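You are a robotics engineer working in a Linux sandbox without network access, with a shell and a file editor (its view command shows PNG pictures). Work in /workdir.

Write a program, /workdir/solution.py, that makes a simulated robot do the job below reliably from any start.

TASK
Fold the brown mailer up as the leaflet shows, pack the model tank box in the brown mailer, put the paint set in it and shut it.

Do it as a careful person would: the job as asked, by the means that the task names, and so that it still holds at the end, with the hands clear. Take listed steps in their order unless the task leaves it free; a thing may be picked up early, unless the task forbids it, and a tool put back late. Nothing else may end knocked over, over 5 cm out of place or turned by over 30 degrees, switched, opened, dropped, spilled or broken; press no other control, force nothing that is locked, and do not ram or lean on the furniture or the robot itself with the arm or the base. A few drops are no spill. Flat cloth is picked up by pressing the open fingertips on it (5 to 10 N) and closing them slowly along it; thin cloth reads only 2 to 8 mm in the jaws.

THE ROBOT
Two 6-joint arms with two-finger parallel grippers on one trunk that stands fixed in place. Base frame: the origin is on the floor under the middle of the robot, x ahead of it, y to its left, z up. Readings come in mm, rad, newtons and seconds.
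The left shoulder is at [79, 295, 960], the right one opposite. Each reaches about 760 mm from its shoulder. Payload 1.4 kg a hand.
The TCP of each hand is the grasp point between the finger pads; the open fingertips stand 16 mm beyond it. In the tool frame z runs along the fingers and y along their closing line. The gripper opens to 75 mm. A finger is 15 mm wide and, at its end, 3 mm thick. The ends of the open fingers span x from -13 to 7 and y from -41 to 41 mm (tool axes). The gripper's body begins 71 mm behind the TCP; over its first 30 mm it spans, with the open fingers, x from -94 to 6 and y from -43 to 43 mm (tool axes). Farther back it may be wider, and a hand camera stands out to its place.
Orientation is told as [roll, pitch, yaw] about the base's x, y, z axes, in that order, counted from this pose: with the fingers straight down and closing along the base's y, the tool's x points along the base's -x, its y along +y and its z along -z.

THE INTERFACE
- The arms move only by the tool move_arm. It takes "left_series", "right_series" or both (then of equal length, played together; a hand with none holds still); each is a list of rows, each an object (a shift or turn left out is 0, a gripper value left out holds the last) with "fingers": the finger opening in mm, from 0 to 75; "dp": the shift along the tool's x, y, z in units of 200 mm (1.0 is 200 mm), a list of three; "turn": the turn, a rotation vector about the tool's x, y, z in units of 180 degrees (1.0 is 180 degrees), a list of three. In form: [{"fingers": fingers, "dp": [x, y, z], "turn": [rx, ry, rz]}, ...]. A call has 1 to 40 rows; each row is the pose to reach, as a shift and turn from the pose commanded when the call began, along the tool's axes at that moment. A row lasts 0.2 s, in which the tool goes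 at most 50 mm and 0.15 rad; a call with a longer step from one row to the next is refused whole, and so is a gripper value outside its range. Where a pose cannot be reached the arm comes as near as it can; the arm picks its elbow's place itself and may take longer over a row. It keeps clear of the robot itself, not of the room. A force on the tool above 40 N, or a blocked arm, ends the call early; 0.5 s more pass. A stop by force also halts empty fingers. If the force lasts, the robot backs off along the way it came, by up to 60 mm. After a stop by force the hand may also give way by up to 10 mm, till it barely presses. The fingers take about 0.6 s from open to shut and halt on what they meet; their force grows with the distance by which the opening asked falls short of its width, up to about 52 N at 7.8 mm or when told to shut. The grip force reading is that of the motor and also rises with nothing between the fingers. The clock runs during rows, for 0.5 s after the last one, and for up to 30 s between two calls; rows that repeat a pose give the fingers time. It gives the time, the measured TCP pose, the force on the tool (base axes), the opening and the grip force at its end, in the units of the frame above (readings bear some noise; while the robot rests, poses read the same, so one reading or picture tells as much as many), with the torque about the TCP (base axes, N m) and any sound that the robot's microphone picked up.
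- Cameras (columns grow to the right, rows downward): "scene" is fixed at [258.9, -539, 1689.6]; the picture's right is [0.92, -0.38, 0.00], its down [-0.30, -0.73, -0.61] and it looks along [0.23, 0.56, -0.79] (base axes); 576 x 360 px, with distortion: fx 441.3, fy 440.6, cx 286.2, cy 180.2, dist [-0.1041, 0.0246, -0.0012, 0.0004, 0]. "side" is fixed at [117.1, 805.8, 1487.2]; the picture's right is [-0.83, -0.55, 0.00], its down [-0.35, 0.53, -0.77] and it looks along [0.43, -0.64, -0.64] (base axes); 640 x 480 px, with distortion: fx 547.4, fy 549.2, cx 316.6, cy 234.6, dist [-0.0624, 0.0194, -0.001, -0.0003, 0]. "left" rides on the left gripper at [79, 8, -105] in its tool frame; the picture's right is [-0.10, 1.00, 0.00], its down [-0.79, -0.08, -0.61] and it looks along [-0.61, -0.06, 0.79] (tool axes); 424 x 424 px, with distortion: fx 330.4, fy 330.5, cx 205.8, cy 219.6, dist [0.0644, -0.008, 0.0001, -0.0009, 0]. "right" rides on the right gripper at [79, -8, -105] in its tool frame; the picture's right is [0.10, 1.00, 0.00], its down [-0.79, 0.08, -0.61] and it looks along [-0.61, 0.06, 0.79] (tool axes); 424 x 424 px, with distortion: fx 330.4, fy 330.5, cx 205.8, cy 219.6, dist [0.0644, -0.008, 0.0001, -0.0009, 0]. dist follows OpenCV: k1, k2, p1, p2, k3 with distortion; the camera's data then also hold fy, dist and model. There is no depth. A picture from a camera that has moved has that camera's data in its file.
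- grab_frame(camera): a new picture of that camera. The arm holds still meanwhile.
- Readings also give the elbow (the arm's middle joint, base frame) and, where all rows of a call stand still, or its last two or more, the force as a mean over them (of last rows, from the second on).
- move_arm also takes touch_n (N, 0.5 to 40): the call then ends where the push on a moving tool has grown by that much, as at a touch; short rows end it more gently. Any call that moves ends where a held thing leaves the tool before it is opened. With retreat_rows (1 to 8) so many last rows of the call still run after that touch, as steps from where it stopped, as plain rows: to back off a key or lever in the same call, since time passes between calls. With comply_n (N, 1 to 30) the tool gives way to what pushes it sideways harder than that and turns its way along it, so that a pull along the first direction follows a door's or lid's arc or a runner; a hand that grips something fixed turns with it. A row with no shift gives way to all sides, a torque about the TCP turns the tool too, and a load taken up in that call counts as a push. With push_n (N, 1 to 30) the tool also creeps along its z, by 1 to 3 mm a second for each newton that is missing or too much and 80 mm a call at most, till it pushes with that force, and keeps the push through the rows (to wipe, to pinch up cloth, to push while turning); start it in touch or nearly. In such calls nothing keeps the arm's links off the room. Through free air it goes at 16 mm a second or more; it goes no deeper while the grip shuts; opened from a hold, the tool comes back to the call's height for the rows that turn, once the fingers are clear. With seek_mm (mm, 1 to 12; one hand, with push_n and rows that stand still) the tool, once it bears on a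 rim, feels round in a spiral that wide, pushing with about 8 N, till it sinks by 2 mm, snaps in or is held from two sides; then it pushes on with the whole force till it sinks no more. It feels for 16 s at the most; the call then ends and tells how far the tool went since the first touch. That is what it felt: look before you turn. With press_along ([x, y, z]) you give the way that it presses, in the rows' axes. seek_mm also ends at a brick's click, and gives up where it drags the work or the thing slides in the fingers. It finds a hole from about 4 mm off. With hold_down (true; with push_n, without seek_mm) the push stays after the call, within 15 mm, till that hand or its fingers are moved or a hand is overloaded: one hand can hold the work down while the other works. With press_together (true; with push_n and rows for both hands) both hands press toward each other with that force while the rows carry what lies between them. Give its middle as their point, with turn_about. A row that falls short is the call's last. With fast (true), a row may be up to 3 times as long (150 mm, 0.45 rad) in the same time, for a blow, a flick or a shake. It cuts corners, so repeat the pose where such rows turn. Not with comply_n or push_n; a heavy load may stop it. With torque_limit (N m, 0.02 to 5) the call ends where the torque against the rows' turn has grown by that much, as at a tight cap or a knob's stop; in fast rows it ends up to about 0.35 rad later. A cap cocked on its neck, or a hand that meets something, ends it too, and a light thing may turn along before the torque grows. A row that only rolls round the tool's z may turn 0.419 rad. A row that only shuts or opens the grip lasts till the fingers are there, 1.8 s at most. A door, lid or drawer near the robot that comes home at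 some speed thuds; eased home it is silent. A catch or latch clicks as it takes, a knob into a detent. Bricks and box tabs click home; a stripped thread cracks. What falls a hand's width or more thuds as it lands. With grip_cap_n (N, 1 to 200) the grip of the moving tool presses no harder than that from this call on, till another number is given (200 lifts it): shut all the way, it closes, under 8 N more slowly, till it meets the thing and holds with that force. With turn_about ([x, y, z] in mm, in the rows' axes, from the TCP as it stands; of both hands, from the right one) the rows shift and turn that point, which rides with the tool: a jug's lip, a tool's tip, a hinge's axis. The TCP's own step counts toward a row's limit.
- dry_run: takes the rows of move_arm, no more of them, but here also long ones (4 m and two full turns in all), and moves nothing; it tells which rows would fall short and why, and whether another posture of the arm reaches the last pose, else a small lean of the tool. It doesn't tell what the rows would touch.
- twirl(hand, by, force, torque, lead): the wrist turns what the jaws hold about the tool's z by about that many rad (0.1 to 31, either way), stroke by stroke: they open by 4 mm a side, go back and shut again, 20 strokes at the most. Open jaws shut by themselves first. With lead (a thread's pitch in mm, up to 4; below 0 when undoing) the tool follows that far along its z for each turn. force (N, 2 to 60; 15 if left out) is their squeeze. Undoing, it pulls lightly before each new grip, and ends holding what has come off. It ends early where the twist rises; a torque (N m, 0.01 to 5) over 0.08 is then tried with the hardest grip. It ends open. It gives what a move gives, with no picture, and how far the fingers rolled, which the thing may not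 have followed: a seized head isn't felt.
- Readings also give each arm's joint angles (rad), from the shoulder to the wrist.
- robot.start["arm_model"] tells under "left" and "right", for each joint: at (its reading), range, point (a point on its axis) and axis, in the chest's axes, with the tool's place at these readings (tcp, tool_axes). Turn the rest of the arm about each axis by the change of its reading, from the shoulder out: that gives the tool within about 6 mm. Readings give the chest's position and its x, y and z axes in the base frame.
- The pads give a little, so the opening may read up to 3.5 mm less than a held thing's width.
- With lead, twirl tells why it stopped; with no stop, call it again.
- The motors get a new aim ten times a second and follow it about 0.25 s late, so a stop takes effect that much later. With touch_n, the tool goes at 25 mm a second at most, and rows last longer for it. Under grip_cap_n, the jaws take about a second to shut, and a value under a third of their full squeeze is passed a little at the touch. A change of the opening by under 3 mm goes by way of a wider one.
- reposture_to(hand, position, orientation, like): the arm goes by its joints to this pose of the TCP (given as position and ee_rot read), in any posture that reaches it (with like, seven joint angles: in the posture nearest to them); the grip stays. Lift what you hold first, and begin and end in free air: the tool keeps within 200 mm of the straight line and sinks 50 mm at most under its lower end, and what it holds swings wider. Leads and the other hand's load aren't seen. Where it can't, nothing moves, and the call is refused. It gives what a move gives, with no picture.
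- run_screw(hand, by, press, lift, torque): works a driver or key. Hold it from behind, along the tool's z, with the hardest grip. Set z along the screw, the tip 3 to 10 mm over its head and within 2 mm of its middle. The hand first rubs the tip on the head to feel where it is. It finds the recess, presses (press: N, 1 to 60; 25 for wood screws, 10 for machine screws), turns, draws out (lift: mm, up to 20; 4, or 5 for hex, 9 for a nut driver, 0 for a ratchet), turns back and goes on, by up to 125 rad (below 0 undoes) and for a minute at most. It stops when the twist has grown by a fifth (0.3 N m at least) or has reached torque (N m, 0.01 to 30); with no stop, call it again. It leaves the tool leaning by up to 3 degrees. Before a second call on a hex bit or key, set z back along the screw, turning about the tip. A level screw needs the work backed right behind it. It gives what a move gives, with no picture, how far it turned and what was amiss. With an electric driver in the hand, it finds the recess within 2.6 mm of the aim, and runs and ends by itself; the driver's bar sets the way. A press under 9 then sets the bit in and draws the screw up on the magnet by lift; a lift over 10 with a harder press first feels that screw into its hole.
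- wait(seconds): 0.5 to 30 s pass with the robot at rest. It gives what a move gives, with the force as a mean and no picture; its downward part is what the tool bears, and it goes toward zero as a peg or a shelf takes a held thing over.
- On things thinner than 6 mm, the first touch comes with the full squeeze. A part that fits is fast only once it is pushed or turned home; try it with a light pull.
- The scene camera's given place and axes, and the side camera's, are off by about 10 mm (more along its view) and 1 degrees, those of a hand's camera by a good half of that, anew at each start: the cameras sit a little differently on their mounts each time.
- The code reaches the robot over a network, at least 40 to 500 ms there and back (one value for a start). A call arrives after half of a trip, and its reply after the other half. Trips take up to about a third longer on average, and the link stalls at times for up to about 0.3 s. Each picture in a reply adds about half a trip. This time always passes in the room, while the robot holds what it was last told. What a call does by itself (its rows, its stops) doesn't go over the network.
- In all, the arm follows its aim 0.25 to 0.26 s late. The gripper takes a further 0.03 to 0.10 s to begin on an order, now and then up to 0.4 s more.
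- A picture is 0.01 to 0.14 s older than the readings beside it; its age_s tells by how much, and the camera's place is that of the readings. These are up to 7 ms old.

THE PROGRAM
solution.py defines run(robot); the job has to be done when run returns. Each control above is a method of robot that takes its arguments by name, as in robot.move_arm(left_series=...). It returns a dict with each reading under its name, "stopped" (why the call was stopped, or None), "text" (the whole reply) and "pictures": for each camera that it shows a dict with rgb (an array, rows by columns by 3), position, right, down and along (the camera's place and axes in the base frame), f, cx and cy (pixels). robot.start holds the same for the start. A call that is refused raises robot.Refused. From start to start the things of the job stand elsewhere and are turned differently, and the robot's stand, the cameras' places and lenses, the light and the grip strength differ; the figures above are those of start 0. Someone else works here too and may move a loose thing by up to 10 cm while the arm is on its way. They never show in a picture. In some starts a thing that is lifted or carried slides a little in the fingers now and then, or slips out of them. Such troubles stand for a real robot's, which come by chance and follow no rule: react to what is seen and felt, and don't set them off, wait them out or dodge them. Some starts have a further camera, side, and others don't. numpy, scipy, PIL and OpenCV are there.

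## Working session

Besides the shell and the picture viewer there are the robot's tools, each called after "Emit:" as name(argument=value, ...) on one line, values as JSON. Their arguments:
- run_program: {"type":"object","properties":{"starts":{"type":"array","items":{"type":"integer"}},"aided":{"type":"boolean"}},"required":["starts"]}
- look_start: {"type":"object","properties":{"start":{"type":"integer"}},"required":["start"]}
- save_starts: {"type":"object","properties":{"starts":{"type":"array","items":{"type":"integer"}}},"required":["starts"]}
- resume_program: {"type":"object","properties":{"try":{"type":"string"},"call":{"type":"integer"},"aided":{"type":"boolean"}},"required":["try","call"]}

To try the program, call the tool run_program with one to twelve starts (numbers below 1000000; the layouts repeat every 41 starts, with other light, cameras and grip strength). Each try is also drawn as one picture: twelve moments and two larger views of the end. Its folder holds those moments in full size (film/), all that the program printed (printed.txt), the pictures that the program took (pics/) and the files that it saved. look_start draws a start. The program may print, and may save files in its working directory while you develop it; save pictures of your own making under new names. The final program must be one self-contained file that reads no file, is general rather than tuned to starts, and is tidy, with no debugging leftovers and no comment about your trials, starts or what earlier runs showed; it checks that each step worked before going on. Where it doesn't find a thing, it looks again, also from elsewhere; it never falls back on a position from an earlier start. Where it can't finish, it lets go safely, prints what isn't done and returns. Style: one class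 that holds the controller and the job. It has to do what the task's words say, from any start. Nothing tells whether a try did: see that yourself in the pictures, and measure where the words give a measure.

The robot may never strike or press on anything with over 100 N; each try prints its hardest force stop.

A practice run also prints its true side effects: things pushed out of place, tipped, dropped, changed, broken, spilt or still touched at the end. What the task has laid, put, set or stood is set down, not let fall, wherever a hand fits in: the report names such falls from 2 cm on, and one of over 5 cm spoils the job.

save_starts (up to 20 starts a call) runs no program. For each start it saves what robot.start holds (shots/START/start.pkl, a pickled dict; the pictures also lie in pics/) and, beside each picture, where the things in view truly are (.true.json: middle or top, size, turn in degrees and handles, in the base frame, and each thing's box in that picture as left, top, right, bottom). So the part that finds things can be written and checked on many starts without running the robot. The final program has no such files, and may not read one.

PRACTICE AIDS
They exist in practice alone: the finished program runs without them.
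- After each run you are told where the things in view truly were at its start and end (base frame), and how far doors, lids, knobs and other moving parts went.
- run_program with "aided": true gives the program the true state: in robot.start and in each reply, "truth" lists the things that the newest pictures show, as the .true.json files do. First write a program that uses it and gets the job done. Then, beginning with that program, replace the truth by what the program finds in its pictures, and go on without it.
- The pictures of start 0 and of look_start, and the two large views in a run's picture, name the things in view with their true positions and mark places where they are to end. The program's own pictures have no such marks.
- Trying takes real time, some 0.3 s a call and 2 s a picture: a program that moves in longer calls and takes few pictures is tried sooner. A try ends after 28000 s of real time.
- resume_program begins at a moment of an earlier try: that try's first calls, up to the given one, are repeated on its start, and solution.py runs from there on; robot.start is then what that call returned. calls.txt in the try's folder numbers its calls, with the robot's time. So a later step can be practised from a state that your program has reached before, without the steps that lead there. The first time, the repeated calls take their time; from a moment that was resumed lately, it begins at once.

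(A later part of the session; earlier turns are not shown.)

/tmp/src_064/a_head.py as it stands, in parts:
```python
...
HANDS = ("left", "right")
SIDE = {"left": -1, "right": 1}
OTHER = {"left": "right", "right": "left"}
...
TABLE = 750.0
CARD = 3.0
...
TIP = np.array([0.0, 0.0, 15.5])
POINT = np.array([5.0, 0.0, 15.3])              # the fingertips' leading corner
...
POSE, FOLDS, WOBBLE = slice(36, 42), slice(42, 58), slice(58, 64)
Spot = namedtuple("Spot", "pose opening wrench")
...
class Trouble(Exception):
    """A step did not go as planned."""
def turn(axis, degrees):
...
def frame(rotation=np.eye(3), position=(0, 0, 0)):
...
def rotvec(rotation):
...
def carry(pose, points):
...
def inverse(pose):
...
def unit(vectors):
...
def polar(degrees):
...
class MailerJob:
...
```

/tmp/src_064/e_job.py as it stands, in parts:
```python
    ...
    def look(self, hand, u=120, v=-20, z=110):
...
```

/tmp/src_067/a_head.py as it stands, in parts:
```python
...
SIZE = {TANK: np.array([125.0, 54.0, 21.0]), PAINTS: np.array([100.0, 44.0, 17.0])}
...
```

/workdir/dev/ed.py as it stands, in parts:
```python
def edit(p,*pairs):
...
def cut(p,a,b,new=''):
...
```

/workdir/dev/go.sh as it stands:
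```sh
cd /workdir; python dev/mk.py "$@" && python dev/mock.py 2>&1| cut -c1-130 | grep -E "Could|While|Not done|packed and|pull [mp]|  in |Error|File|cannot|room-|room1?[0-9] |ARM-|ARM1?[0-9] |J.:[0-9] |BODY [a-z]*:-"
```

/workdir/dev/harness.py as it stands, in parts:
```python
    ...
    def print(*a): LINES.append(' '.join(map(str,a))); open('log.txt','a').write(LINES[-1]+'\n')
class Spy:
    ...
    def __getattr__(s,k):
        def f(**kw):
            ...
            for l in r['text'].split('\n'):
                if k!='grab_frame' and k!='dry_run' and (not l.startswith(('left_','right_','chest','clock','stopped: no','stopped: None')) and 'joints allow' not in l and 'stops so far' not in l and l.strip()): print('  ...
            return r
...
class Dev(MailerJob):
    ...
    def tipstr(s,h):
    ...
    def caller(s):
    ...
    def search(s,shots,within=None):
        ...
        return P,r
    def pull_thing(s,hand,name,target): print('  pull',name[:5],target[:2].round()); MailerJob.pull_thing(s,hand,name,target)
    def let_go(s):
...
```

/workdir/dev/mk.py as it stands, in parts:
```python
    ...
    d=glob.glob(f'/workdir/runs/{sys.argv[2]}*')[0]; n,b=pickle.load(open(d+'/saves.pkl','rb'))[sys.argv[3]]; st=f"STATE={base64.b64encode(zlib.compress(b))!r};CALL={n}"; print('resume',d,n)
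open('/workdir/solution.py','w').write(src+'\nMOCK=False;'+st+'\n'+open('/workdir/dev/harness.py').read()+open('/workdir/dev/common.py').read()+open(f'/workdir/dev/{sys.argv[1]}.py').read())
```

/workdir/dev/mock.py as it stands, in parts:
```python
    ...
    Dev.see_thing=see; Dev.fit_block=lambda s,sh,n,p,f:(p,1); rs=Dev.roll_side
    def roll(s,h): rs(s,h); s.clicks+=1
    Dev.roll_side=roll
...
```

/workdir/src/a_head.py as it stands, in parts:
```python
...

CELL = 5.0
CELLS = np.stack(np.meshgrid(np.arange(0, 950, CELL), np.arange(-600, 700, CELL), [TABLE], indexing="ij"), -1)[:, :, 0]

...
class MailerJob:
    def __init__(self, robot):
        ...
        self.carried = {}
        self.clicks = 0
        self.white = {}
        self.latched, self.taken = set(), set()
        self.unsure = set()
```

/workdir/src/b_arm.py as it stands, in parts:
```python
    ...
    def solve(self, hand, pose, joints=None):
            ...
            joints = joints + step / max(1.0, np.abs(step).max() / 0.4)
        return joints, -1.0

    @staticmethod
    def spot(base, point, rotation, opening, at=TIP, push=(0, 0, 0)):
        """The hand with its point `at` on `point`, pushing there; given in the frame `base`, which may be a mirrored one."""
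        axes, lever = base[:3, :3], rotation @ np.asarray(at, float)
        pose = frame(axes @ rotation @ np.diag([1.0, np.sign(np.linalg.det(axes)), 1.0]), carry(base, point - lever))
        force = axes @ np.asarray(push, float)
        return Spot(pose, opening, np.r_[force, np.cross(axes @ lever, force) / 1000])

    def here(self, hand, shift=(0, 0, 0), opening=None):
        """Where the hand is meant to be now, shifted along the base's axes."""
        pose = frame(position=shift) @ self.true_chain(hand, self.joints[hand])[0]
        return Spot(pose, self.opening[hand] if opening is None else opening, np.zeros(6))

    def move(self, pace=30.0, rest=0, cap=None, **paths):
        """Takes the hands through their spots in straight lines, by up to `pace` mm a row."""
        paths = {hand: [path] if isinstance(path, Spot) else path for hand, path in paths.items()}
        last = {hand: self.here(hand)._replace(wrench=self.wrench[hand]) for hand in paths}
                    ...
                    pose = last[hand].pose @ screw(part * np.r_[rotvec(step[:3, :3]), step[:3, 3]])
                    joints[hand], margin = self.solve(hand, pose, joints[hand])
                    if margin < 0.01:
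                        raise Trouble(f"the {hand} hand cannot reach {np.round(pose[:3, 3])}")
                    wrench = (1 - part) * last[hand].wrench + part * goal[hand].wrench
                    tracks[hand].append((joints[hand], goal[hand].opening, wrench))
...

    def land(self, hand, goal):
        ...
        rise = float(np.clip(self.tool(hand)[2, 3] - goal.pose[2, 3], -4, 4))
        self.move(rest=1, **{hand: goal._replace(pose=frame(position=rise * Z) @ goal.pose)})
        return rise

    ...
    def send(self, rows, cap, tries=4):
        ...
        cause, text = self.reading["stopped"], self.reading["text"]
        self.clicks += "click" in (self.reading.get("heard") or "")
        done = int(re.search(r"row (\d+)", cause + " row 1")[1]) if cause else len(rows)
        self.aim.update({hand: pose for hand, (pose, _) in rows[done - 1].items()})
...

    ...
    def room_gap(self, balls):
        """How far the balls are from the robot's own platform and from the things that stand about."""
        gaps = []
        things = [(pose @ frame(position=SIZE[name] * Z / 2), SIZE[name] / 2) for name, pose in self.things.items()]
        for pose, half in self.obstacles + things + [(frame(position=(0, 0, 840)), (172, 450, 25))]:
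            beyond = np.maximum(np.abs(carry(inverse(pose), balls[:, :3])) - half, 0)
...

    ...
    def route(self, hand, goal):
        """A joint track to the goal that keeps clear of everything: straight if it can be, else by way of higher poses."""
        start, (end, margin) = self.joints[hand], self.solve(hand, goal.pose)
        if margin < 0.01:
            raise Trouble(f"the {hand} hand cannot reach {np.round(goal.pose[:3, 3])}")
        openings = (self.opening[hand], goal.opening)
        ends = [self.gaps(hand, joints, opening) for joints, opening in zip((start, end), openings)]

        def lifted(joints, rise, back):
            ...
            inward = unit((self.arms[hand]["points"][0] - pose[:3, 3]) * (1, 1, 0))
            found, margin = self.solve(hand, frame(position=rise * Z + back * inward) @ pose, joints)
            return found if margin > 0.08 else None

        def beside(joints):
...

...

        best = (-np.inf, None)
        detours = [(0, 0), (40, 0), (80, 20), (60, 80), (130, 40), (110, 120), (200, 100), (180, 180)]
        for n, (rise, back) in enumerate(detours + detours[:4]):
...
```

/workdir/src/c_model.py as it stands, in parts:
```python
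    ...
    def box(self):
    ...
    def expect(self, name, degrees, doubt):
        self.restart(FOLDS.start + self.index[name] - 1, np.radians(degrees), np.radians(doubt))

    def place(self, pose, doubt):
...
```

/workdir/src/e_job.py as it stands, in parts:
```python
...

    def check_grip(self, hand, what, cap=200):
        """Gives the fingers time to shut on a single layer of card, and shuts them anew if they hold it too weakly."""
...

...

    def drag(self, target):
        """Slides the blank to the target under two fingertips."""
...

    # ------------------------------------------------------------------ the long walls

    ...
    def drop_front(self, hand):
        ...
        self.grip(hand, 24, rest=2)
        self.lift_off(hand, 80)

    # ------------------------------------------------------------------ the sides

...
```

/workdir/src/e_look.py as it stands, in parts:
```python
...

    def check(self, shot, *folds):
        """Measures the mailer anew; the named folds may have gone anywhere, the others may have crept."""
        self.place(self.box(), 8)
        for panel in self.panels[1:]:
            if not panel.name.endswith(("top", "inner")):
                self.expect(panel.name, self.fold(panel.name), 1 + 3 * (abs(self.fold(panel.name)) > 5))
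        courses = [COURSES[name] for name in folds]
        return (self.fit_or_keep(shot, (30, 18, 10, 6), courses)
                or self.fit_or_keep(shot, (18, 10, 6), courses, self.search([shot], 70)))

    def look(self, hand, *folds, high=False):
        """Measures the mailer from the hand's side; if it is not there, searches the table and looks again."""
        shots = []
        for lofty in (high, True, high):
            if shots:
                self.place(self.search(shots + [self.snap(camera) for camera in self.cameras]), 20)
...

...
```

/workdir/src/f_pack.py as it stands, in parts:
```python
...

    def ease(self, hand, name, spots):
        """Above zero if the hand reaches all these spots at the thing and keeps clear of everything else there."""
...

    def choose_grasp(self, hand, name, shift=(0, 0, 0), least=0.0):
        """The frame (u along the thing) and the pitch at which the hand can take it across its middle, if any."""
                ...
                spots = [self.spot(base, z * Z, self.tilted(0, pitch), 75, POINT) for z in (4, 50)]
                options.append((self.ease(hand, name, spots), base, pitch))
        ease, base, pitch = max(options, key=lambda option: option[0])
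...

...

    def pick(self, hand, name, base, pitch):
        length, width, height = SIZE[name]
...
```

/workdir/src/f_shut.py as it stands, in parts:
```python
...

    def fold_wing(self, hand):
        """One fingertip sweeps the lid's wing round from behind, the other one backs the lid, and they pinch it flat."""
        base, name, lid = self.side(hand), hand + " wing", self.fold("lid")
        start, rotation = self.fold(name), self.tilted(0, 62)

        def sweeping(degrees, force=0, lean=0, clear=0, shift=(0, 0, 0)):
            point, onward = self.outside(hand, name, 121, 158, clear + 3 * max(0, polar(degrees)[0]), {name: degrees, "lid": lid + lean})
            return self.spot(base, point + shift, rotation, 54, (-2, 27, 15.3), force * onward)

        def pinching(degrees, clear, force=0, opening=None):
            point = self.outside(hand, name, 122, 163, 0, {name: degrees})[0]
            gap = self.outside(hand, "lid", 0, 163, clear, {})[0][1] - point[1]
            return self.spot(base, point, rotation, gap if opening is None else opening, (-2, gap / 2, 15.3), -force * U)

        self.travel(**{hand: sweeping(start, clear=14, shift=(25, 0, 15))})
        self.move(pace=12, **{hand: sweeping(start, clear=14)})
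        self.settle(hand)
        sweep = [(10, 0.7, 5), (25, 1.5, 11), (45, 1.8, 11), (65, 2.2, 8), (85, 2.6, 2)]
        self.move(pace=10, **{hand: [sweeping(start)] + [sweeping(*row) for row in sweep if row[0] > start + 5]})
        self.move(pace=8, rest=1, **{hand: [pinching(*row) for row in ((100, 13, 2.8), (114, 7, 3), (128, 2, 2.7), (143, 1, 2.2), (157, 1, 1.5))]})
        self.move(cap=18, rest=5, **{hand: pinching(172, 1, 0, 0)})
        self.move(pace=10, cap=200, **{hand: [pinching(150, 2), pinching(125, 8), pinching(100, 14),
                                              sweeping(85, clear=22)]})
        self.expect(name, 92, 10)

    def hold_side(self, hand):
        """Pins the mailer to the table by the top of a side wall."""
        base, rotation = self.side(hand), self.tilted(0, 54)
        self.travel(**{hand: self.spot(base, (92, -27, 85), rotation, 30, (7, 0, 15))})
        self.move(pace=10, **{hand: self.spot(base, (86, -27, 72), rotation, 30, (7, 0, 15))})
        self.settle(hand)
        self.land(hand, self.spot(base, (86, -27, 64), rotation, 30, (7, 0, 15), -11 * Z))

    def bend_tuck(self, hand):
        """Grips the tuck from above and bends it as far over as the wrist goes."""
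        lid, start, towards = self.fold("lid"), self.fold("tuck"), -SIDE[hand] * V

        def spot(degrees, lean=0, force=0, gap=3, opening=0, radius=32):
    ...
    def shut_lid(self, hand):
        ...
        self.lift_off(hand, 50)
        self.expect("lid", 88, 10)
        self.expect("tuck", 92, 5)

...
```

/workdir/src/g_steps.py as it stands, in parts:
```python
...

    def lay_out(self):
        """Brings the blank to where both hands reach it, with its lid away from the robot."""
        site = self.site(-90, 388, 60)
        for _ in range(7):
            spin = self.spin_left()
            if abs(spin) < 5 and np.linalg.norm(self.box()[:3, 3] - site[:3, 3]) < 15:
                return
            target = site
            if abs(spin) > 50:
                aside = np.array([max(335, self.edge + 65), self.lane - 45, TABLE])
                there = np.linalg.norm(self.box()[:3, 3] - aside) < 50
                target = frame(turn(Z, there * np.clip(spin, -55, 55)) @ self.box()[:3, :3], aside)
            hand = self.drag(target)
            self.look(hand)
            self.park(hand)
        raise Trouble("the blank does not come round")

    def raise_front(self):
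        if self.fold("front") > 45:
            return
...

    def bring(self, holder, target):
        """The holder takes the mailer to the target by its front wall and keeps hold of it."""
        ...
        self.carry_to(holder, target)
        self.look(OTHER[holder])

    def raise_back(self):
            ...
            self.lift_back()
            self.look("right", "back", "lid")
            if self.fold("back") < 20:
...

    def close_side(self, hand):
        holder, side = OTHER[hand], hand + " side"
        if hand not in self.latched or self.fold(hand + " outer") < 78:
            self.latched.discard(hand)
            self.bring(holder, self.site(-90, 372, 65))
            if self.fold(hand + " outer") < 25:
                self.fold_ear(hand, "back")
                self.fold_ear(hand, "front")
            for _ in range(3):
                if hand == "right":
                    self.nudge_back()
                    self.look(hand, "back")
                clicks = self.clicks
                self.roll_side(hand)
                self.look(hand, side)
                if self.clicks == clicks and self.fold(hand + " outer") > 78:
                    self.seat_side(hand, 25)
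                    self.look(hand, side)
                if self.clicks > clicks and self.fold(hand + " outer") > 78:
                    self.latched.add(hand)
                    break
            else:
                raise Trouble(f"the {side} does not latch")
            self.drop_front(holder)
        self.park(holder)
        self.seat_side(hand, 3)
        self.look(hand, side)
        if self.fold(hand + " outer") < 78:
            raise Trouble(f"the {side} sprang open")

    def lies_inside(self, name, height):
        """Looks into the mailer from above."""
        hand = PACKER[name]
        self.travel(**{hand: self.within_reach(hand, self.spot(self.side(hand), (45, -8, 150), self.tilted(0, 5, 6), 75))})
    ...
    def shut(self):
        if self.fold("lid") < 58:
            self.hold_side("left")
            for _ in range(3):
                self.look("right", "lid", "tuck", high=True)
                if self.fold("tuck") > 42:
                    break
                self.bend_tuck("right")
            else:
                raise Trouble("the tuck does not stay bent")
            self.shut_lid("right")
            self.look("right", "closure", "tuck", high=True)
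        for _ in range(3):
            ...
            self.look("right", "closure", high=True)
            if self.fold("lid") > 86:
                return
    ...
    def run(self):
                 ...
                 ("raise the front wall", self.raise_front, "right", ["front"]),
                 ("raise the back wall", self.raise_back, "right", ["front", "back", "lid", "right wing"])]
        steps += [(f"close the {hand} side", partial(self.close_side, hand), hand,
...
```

```bash
cd /workdir; cp -r src dev/src_068; cd dev; cat > e1.py <<'E'
from ed import *
edit('a_head.py',
('''        self.clicks = 0
        self.white = {}
        self.latched, self.taken = set(), set()
''','''        self.known = np.zeros(16)
        self.white = {}
        self.clicked, self.latched, self.taken = set(), set(), set()
'''),
('''CELL = 5.0
''','''# Middles and half sizes of the robot's platform and of its shoulders.
BODY = [((0, 0, 840), (172, 450, 25)), ((65, 300, 930), (55, 55, 90)), ((65, -300, 930), (55, 55, 90))]

CELL = 5.0
'''))
edit('b_arm.py',
('''        return joints, -1.0
''','''        return joints, -1.0

    def reach(self, hand, pose, joints=None):
        """As solve; if the pose lies a little beyond the arm's range, the fingertips keep their place and the hand leans."""
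        found, margin = self.solve(hand, pose, joints)
        if margin > 0.03:
            return found

        def miss(joints):
            tool = self.true_chain(hand, joints)[0]
            return np.r_[carry(tool, TIP) - carry(pose, TIP), 20 * rotvec(tool[:3, :3] @ pose[:3, :3].T)]

        ends = self.arms[hand]["range"].T + [[0.03], [-0.03]]
        nearest = least_squares(miss, np.clip(found if joints is None else joints, *ends), bounds=ends)
        if np.linalg.norm(nearest.fun) > 5:
            raise Trouble(f"the {hand} hand cannot reach {np.round(pose[:3, 3])}")
        return nearest.x
'''),
('''                    joints[hand], margin = self.solve(hand, pose, joints[hand])
                    if margin < 0.01:
                        raise Trouble(f"the {hand} hand cannot reach {np.round(pose[:3, 3])}")
''','''                    joints[hand] = self.reach(hand, pose, joints[hand])
'''),
('''        self.move(rest=1, **{hand: goal._replace(pose=frame(position=rise * Z) @ goal.pose)})
''','''        parts = np.linspace(0, 1, int(np.linalg.norm(goal.wrench[:3]) / 2.5) + 2)[1:]
        self.move(rest=1, **{hand: [Spot(frame(position=rise * Z) @ goal.pose, goal.opening, part * goal.wrench) for part in parts]})
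        if self.tool(hand)[2, 3] < goal.pose[2, 3] - 9:
            raise Trouble(f"the {hand} hand found nothing to press on")
'''),
('''        self.clicks += "click" in (self.reading.get("heard") or "")
''','''        if "click" in (self.reading.get("heard") or ""):
            self.clicked.update(rows[0])
'''),
('''things + [(frame(position=(0, 0, 840)), (172, 450, 25))]:''','''things + [(frame(position=middle), half) for middle, half in BODY]:'''),
('''robot's own platform and from''','''robot's own body and from'''),
('''        start, (end, margin) = self.joints[hand], self.solve(hand, goal.pose)
        if margin < 0.01:
            raise Trouble(f"the {hand} hand cannot reach {np.round(goal.pose[:3, 3])}")
''','''        start, end = self.joints[hand], self.reach(hand, goal.pose)
'''),
('''            found, margin = self.solve(hand, frame(position=rise * Z + back * inward) @ pose, joints)
            return found if margin > 0.08 else None
''','''            found, margin = self.solve(hand, frame(position=rise * Z + back * inward) @ pose, joints)
            return np.clip(found, *(self.arms[hand]["range"].T + [[0.08], [-0.08]])) if margin > -0.8 else None
'''),
('''(200, 100), (180, 180)]''','''(200, 100), (180, 180), (250, 60)]'''))
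edit('c_model.py',
('''        self.restart(FOLDS.start + self.index[name] - 1, np.radians(degrees), np.radians(doubt))
''','''        self.known[self.index[name] - 1] = degrees
        self.restart(FOLDS.start + self.index[name] - 1, np.radians(degrees), np.radians(doubt))
'''))
cut('e_look.py','    def check(','    def look(','''    def check(self, shot, *folds):
        """Measures the mailer anew; the named folds may have gone anywhere, the others may have crept from their known angles."""
        self.place(self.box(), 8)
        for panel, degrees in zip(self.panels[1:], self.known):
            fast = panel.name.split()[0] in self.latched and not panel.name.endswith("wing")
            self.expect(panel.name, degrees, 1 if fast or abs(degrees) < 5 else 4)
        courses = [COURSES[name] for name in folds]
        if not (self.fit_or_keep(shot, (30, 18, 10, 6), courses)
                or self.fit_or_keep(shot, (18, 10, 6), courses, self.search([shot], 70))):
            return False
        for course in courses:
            self.known[[self.index[name] - 1 for name in course]] = [self.fold(name) for name in course]
        return True

''')
cut('e_job.py','    def drag(','    # ------------------------------------------------------------------ the long','''    def slide_under(self, hand, places, pull, press):
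        """The ways in which the hand can press on these places in turn, pulling along them: its spots and their ease."""

    def drag(self, target):
        """Slides and turns the blank to the target under the fingertips of both hands, set far apart."""
        now = self.box()
        spin = np.degrees(rotvec(target[:3, :3] @ now[:3, :3].T))[2]
        poses = [frame(turn(Z, part * spin) @ now[:3, :3], now[:3, 3] + part * (target - now)[:3, 3]) for part in np.linspace(0, 1, 5)]
        spans = [way * np.array(span) for span in ((119, 0, 0), (109, 80, 0), (0, 90, 0), (-109, 80, 0)) for way in (1, -1)]
        span = min(spans, key=lambda span: (poses[2][:3, :3] @ unit(span))[1])
        places = {hand: np.array([carry(pose, SIDE[hand] * span + CARD * Z) for pose in poses]) for hand in HANDS}
        pulls = {hand: 3.8 * np.gradient(places[hand], axis=0) for hand in HANDS}
        pulls = {hand: pull / np.maximum(np.linalg.norm(pull, axis=1, keepdims=True) / 3.8, 2) for hand, pull in pulls.items()}

        def spot(hand, k, swing, rise=0, push=(0, 0, 0)):
            base = self.side(hand, frame(turn(Z, SIDE[hand] * -swing - 90), places[hand][k]))
            return self.spot(base, rise * Z, self.tilted(0, 28), 30, POINT, base[:3, :3].T @ push)

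        swings = {hand: max((0, 20, 40, 60), key=lambda swing: self.ease(hand, [spot(hand, k, swing) for k in (0, 4)]))
                  for hand in HANDS}
        self.travel(**{hand: spot(hand, 0, swings[hand], 22) for hand in HANDS})
        for hand in HANDS:
            places[hand] += Z * self.land(hand, spot(hand, 0, swings[hand], push=-8 * Z))
        stages = range(5)
        for _ in range(2):
            self.move(pace=12, rest=1, **{hand: [spot(hand, k, swings[hand], 0, pulls[hand][k] - 8 * Z) for k in stages] for hand in HANDS})
            misses = {hand: (carry(self.tool(hand), POINT) - places[hand][4]) * (1, 1, 0) for hand in HANDS}
            if max(map(np.linalg.norm, misses.values())) < 5:
                break
            stages, pulls = [4], {hand: pulls[hand] - 0.12 * misses[hand] for hand in HANDS}
        self.move(pace=15, **{hand: [self.here(hand)] * 2 + [self.here(hand, 30 * Z)] for hand in HANDS})
        self.place(target, 10)

''')
cut('e_job.py','    def slide_under(','    def drag(')
edit('e_job.py',
('''    def check_grip(''','''    def ease(self, hand, spots, clear_of=slice(2, 3)):
        """Above zero if the hand reaches all these spots and keeps clear there (of the room, or of what else gaps tells)."""
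        found = [self.solve(hand, spot.pose) for spot in spots]
        clear = min(self.gaps(hand, joints, spots[0].opening)[clear_of].min() for joints, _ in found)
        return min(min(margin for _, margin in found) - 0.15, (clear - 8) / 80, 0.2)

    def check_grip('''),
('''        self.lift_off(hand, 80)
''','''        self.lift_off(hand, 80)
        self.expect("front", 87 if self.fold("right outer") > 78 else 66, 4)
'''))
cut('f_pack.py','    def ease(','    def choose_grasp','''    def ease_at(self, hand, name, spots):
        """The hand's ease at these spots on the thing, with regard to everything else."""
        pose = self.things.pop(name)
        ease = self.ease(hand, spots, slice(1, None))
        self.things[name] = pose
        return ease

''')
edit('f_pack.py',('self.ease(hand, name, spots)','self.ease_at(hand, name, spots)'))
cut('f_pack.py','    def pull_thing(','    def pick(','''    def pull_thing(self, hand, name, target, postures=((0, 22), (0, 10), (0, 32), (0, 42), (10, 51))):
        """Slides the thing to the target under two fingertips, set as near to its middle as the arm reaches."""
        pose, size = self.things[name], SIZE[name]
        toward = np.sign(carry(inverse(pose), self.arms[hand]["points"][0]))
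        shift = target - pose[:3, 3]

        def spot(way, moved=0, rise=0, push=(0, 0, 0)):
            inset, posture = way
            base = self.facing(hand, carry(pose, toward * np.maximum(size / 2 - inset, 0) * (1, 1, 0)) + moved * shift)
            return self.spot(base, (size[2] + rise) * Z, self.tilted(*posture), 14, POINT, base[:3, :3].T @ push)

        ways = [(inset, posture) for inset in (62, 35, 22, 18, 15, 12, 9) for posture in postures]
        way = max(ways, key=lambda way: min(0.08, self.ease_at(hand, name, [spot(way, *at) for at in ((0, 0), (0, 16), (1, 0))])))
        self.travel(**{hand: spot(way, 0, 16)})
        self.settle(hand)
        rise = self.land(hand, spot(way, push=-6 * Z))
        self.move(pace=12, rest=1, **{hand: spot(way, 1, rise, 2.8 * unit(shift) - 6 * Z)})
        self.lift_off(hand)
        self.things[name] = frame(pose[:3, :3], target)

''')
cut('f_shut.py','    def fold_wing(','    def bend_tuck','''    def fold_wing(self, hand):
        """One fingertip sweeps the lid's wing round from behind, the other one backs the lid, and they pinch it flat."""
        base, name, lid = self.side(hand), hand + " wing", self.fold("lid")
        start, rotation = self.fold(name), self.tilted(0, 62)

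        def sweeping(degrees, force=0, lean=0, clear=0, shift=(0, 0, 0)):
            point, onward = self.outside(hand, name, np.interp(degrees, (60, 85), (116, 120)), 164,
                                         clear + 3 * max(0, polar(degrees)[0]), {name: degrees, "lid": lid + lean})
            return self.spot(base, point + shift, rotation, 54, (-2, 27, 15.3), force * onward)

        def pinching(degrees, clear, force=0, opening=None):
            point = self.outside(hand, name, 122, 164, 0, {name: degrees})[0]
            gap = self.outside(hand, "lid", 0, 164, clear, {})[0][1] - point[1]
            return self.spot(base, point, rotation, gap if opening is None else opening, (-2, gap / 2, 15.3), -force * U)

        def backing(u, gap):
            return self.spot(base, self.outside(hand, "lid", u, 164, 2, {})[0], rotation, gap, (-2, -gap / 2, 15.3))

        self.travel(**{hand: sweeping(start, clear=14, shift=(25, 0, 15))})
        self.move(pace=12, **{hand: sweeping(start, clear=14)})
        self.settle(hand)
        sweep = [(10, 0.8, 5), (25, 1.7, 10), (45, 2, 10), (65, 2.4, 7), (85, 2.7, 2)]
        self.move(pace=10, **{hand: [sweeping(start)] + [sweeping(*row) for row in sweep if row[0] > start + 5]})
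        self.move(pace=8, rest=1, **{hand: [pinching(*row) for row in ((100, 13, 2.8), (114, 7, 3), (128, 2, 2.7), (143, 1, 2.2), (157, 1, 1.5))]})
        self.move(cap=24, rest=5, **{hand: pinching(172, 1, 0, 0)})
        self.move(pace=12, cap=200, **{hand: [backing(32, 30), backing(34, 55), backing(40, 75), backing(115, 75)]})
        self.expect(name, 92, 10)

    def hold_side(self, hand):
        """Pins the mailer to the table by the top of a side wall, near its front end."""
        base, rotation, u = self.side(hand), self.tilted(0, 54), 83 if self.fold("lid") < 25 else 86
        self.travel(**{hand: self.spot(base, (u + 8, -34, 85), rotation, 20, (7, 0, 15))})
        self.move(pace=10, **{hand: self.spot(base, (u, -34, 72), rotation, 20, (7, 0, 15))})
        self.settle(hand)
        self.land(hand, self.spot(base, (u, -34, 64), rotation, 20, (7, 0, 15), -11 * Z))

''')
cut('g_steps.py','    def lay_out(','    def raise_front','''    def lay_out(self):
        """Brings the blank to where both hands reach it, with its lid away from the robot."""
        site = self.site(-90, 388, 60)
        for tried in range(8):
            spin = self.spin_left()
            if max(abs(spin) / 4, np.linalg.norm(self.box()[:3, 3] - site[:3, 3]) / 10) < 1 + tried / 4:
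                return self.park(*HANDS)
            target = site
            if abs(spin) > 50:
                aside = np.array([max(335, self.edge + 65), self.lane - 45, TABLE])
                there = np.linalg.norm(self.box()[:3, 3] - aside) < 50
                target = frame(turn(Z, there * np.clip(spin, -50, 50)) @ self.box()[:3, :3], aside)
            self.drag(target)
            hand = "right" if self.lane < 0 else "left"
            self.park(OTHER[hand])
            self.look(hand)
        raise Trouble("the blank does not come round")

''')
edit('g_steps.py',
('''    def bring(self, holder, target):''','''    def bring(self, holder, target, *folds):'''),
('''        self.look(OTHER[holder])
''','''        self.look(OTHER[holder], *folds)
'''),
('''"right", "back", "lid")''','''"right", "back")'''),
('''["front", "back", "lid", "right wing"]''','''["front", "back", "right wing"]'''),
('''        if self.fold("lid") < 58:
            self.hold_side("left")
            for _ in range(3):
                self.look("right", "lid", "tuck", high=True)
                if self.fold("tuck") > 42:
''','''        if self.fold("lid") < 58:
            self.park("right")
            self.look("left")
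            self.hold_side("left")
            for _ in range(3):
                self.look("right", "tuck", *["lid"] * (self.fold("lid") < 20), high=True)
                if self.fold("tuck") > 42 or self.fold("lid") > 20:
'''),
('''            if self.fold("lid") > 86:''','''            if self.fold("back") + self.fold("lid") > 168:'''),
('''            self.shut_lid("right")
''','''            self.shut_lid("right")
'''))
cut('g_steps.py','    def close_side(','    def lies_inside','''    def close_side(self, hand):
        holder, side = OTHER[hand], hand + " side"
        if hand not in self.clicked or self.fold(hand + " outer") < 78:
            self.latched.discard(hand)
            ears = [f"{hand} back ear", f"{hand} front ear"] * (self.fold(hand + " outer") < 25)
            self.bring(holder, self.site(-90, 372, 65), *ears)
            for name in ears:
                self.fold_ear(hand, name.split()[1])
            for tried in range(3):
                self.clicked.discard(hand)
                if hand == "right":
                    self.nudge_back()
                    self.look(hand, "back")
                self.roll_side(hand)
                self.look(hand, side)
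                if hand not in self.clicked and self.fold(hand + " outer") > 78:
                    self.seat_side(hand, 25)
                    self.look(hand, side)
                if self.fold(hand + " outer") > 78 and (hand in self.clicked or tried and self.fold(hand + " top") > 78):
                    break
            else:
                raise Trouble(f"the {side} does not latch")
            self.drop_front(holder)
        self.park(holder)
        self.seat_side(hand, 3)
        self.look(hand, side)
        if self.fold(hand + " outer") < 78:
            raise Trouble(f"the {side} sprang open")
        self.latched.add(hand)
        for name, degrees in (("outer", 89), ("top", 86), ("inner", 95), ("front ear", 89), ("back ear", 89)):
            self.expect(f"{hand} {name}", degrees, 1)

''')
edit('f_shut.py',('''        self.expect("lid", 88, 10)
''','''        self.expect("back", 91, 2)
        self.expect("lid", 88, 10)
'''))
edit('dev/harness.py',("'chest','clock',","'chest','clock','head',"),
("def pull_thing(s,hand,name,target): print('  pull',name[:5],target[:2].round()); MailerJob.pull_thing(s,hand,name,target)","def pull_thing(s,hand,name,target,*a): print('  pull',name[:5],target[:2].round(),*a); MailerJob.pull_thing(s,hand,name,target,*a)\n    def land(s,h,g):\n        r=MailerJob.land(s,h,g); c=s.caller().name\n        if c in('pull_thing','hold_side') and not MOCK: print(f'  land {c} rise{r:.0f}',s.tipstr(h),np.degrees(s.joints[h][2]).round())\n        return r"))
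edit('dev/mock.py',("s.clicks+=1","s.clicked.add(h)"))
E
python e1.py && cd .. && sh dev/go.sh t1 && python dev/all.py 0 9 14 29 18 38 13 16
```

```text
  pull model [320. 364.]
pull_thing:1338 l n5 J4:47 room16   fing  
pull_thing:1340 l n4 J4:54 room-2   fing  
pull_thing:1340 l n4 J4:54 room-2   fing  
pull_thing:1341 l n6 J4:42 room-2   fing  
pull_thing:1342 l n4 J4:42 room-1   fing  
look:1244 r n28 J5:5    fing  
  File "/workdir/dev/mock.py", line 30, in <module>
  File "solution.py", line 1911, in run
  File "solution.py", line 1916, in script
  File "solution.py", line 1802, in run
  File "solution.py", line 1893, in attempt
  File "solution.py", line 1781, in attempt
  File "solution.py", line 1654, in close_side
TypeError: can't multiply sequence by non-int of type 'numpy.bool'
0 (451,-37,-124) e280 pulls0 TypeError: can't multiply sequence by non-int of type 'numpy.bool'
9 (456,76,-101) e330 pulls0 TypeError: can't multiply sequence by non-int of type 'numpy.bool'
14 (458,8,-67) e330 pulls0 TypeError: can't multiply sequence by non-int of type 'numpy.bool'
29 (502,38,67) e330 pulls0 TypeError: can't multiply sequence by non-int of type 'numpy.bool'
18 (483,-31,14) e230 pulls1 TypeError: can't multiply sequence by non-int of type 'numpy.bool'
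38 (396,11,150) e180 pulls2 TypeError: can't multiply sequence by non-int of type 'numpy.bool'
13 (471,-92,-74) e330 pulls0 hold_down l room2; press_back l room2; TypeError: can't multiply sequence by non-int of type 'numpy.bool'
16 (387,73,-100) e180 pulls2 TypeError: can't multiply sequence by non-int of type 'numpy.bool'
```

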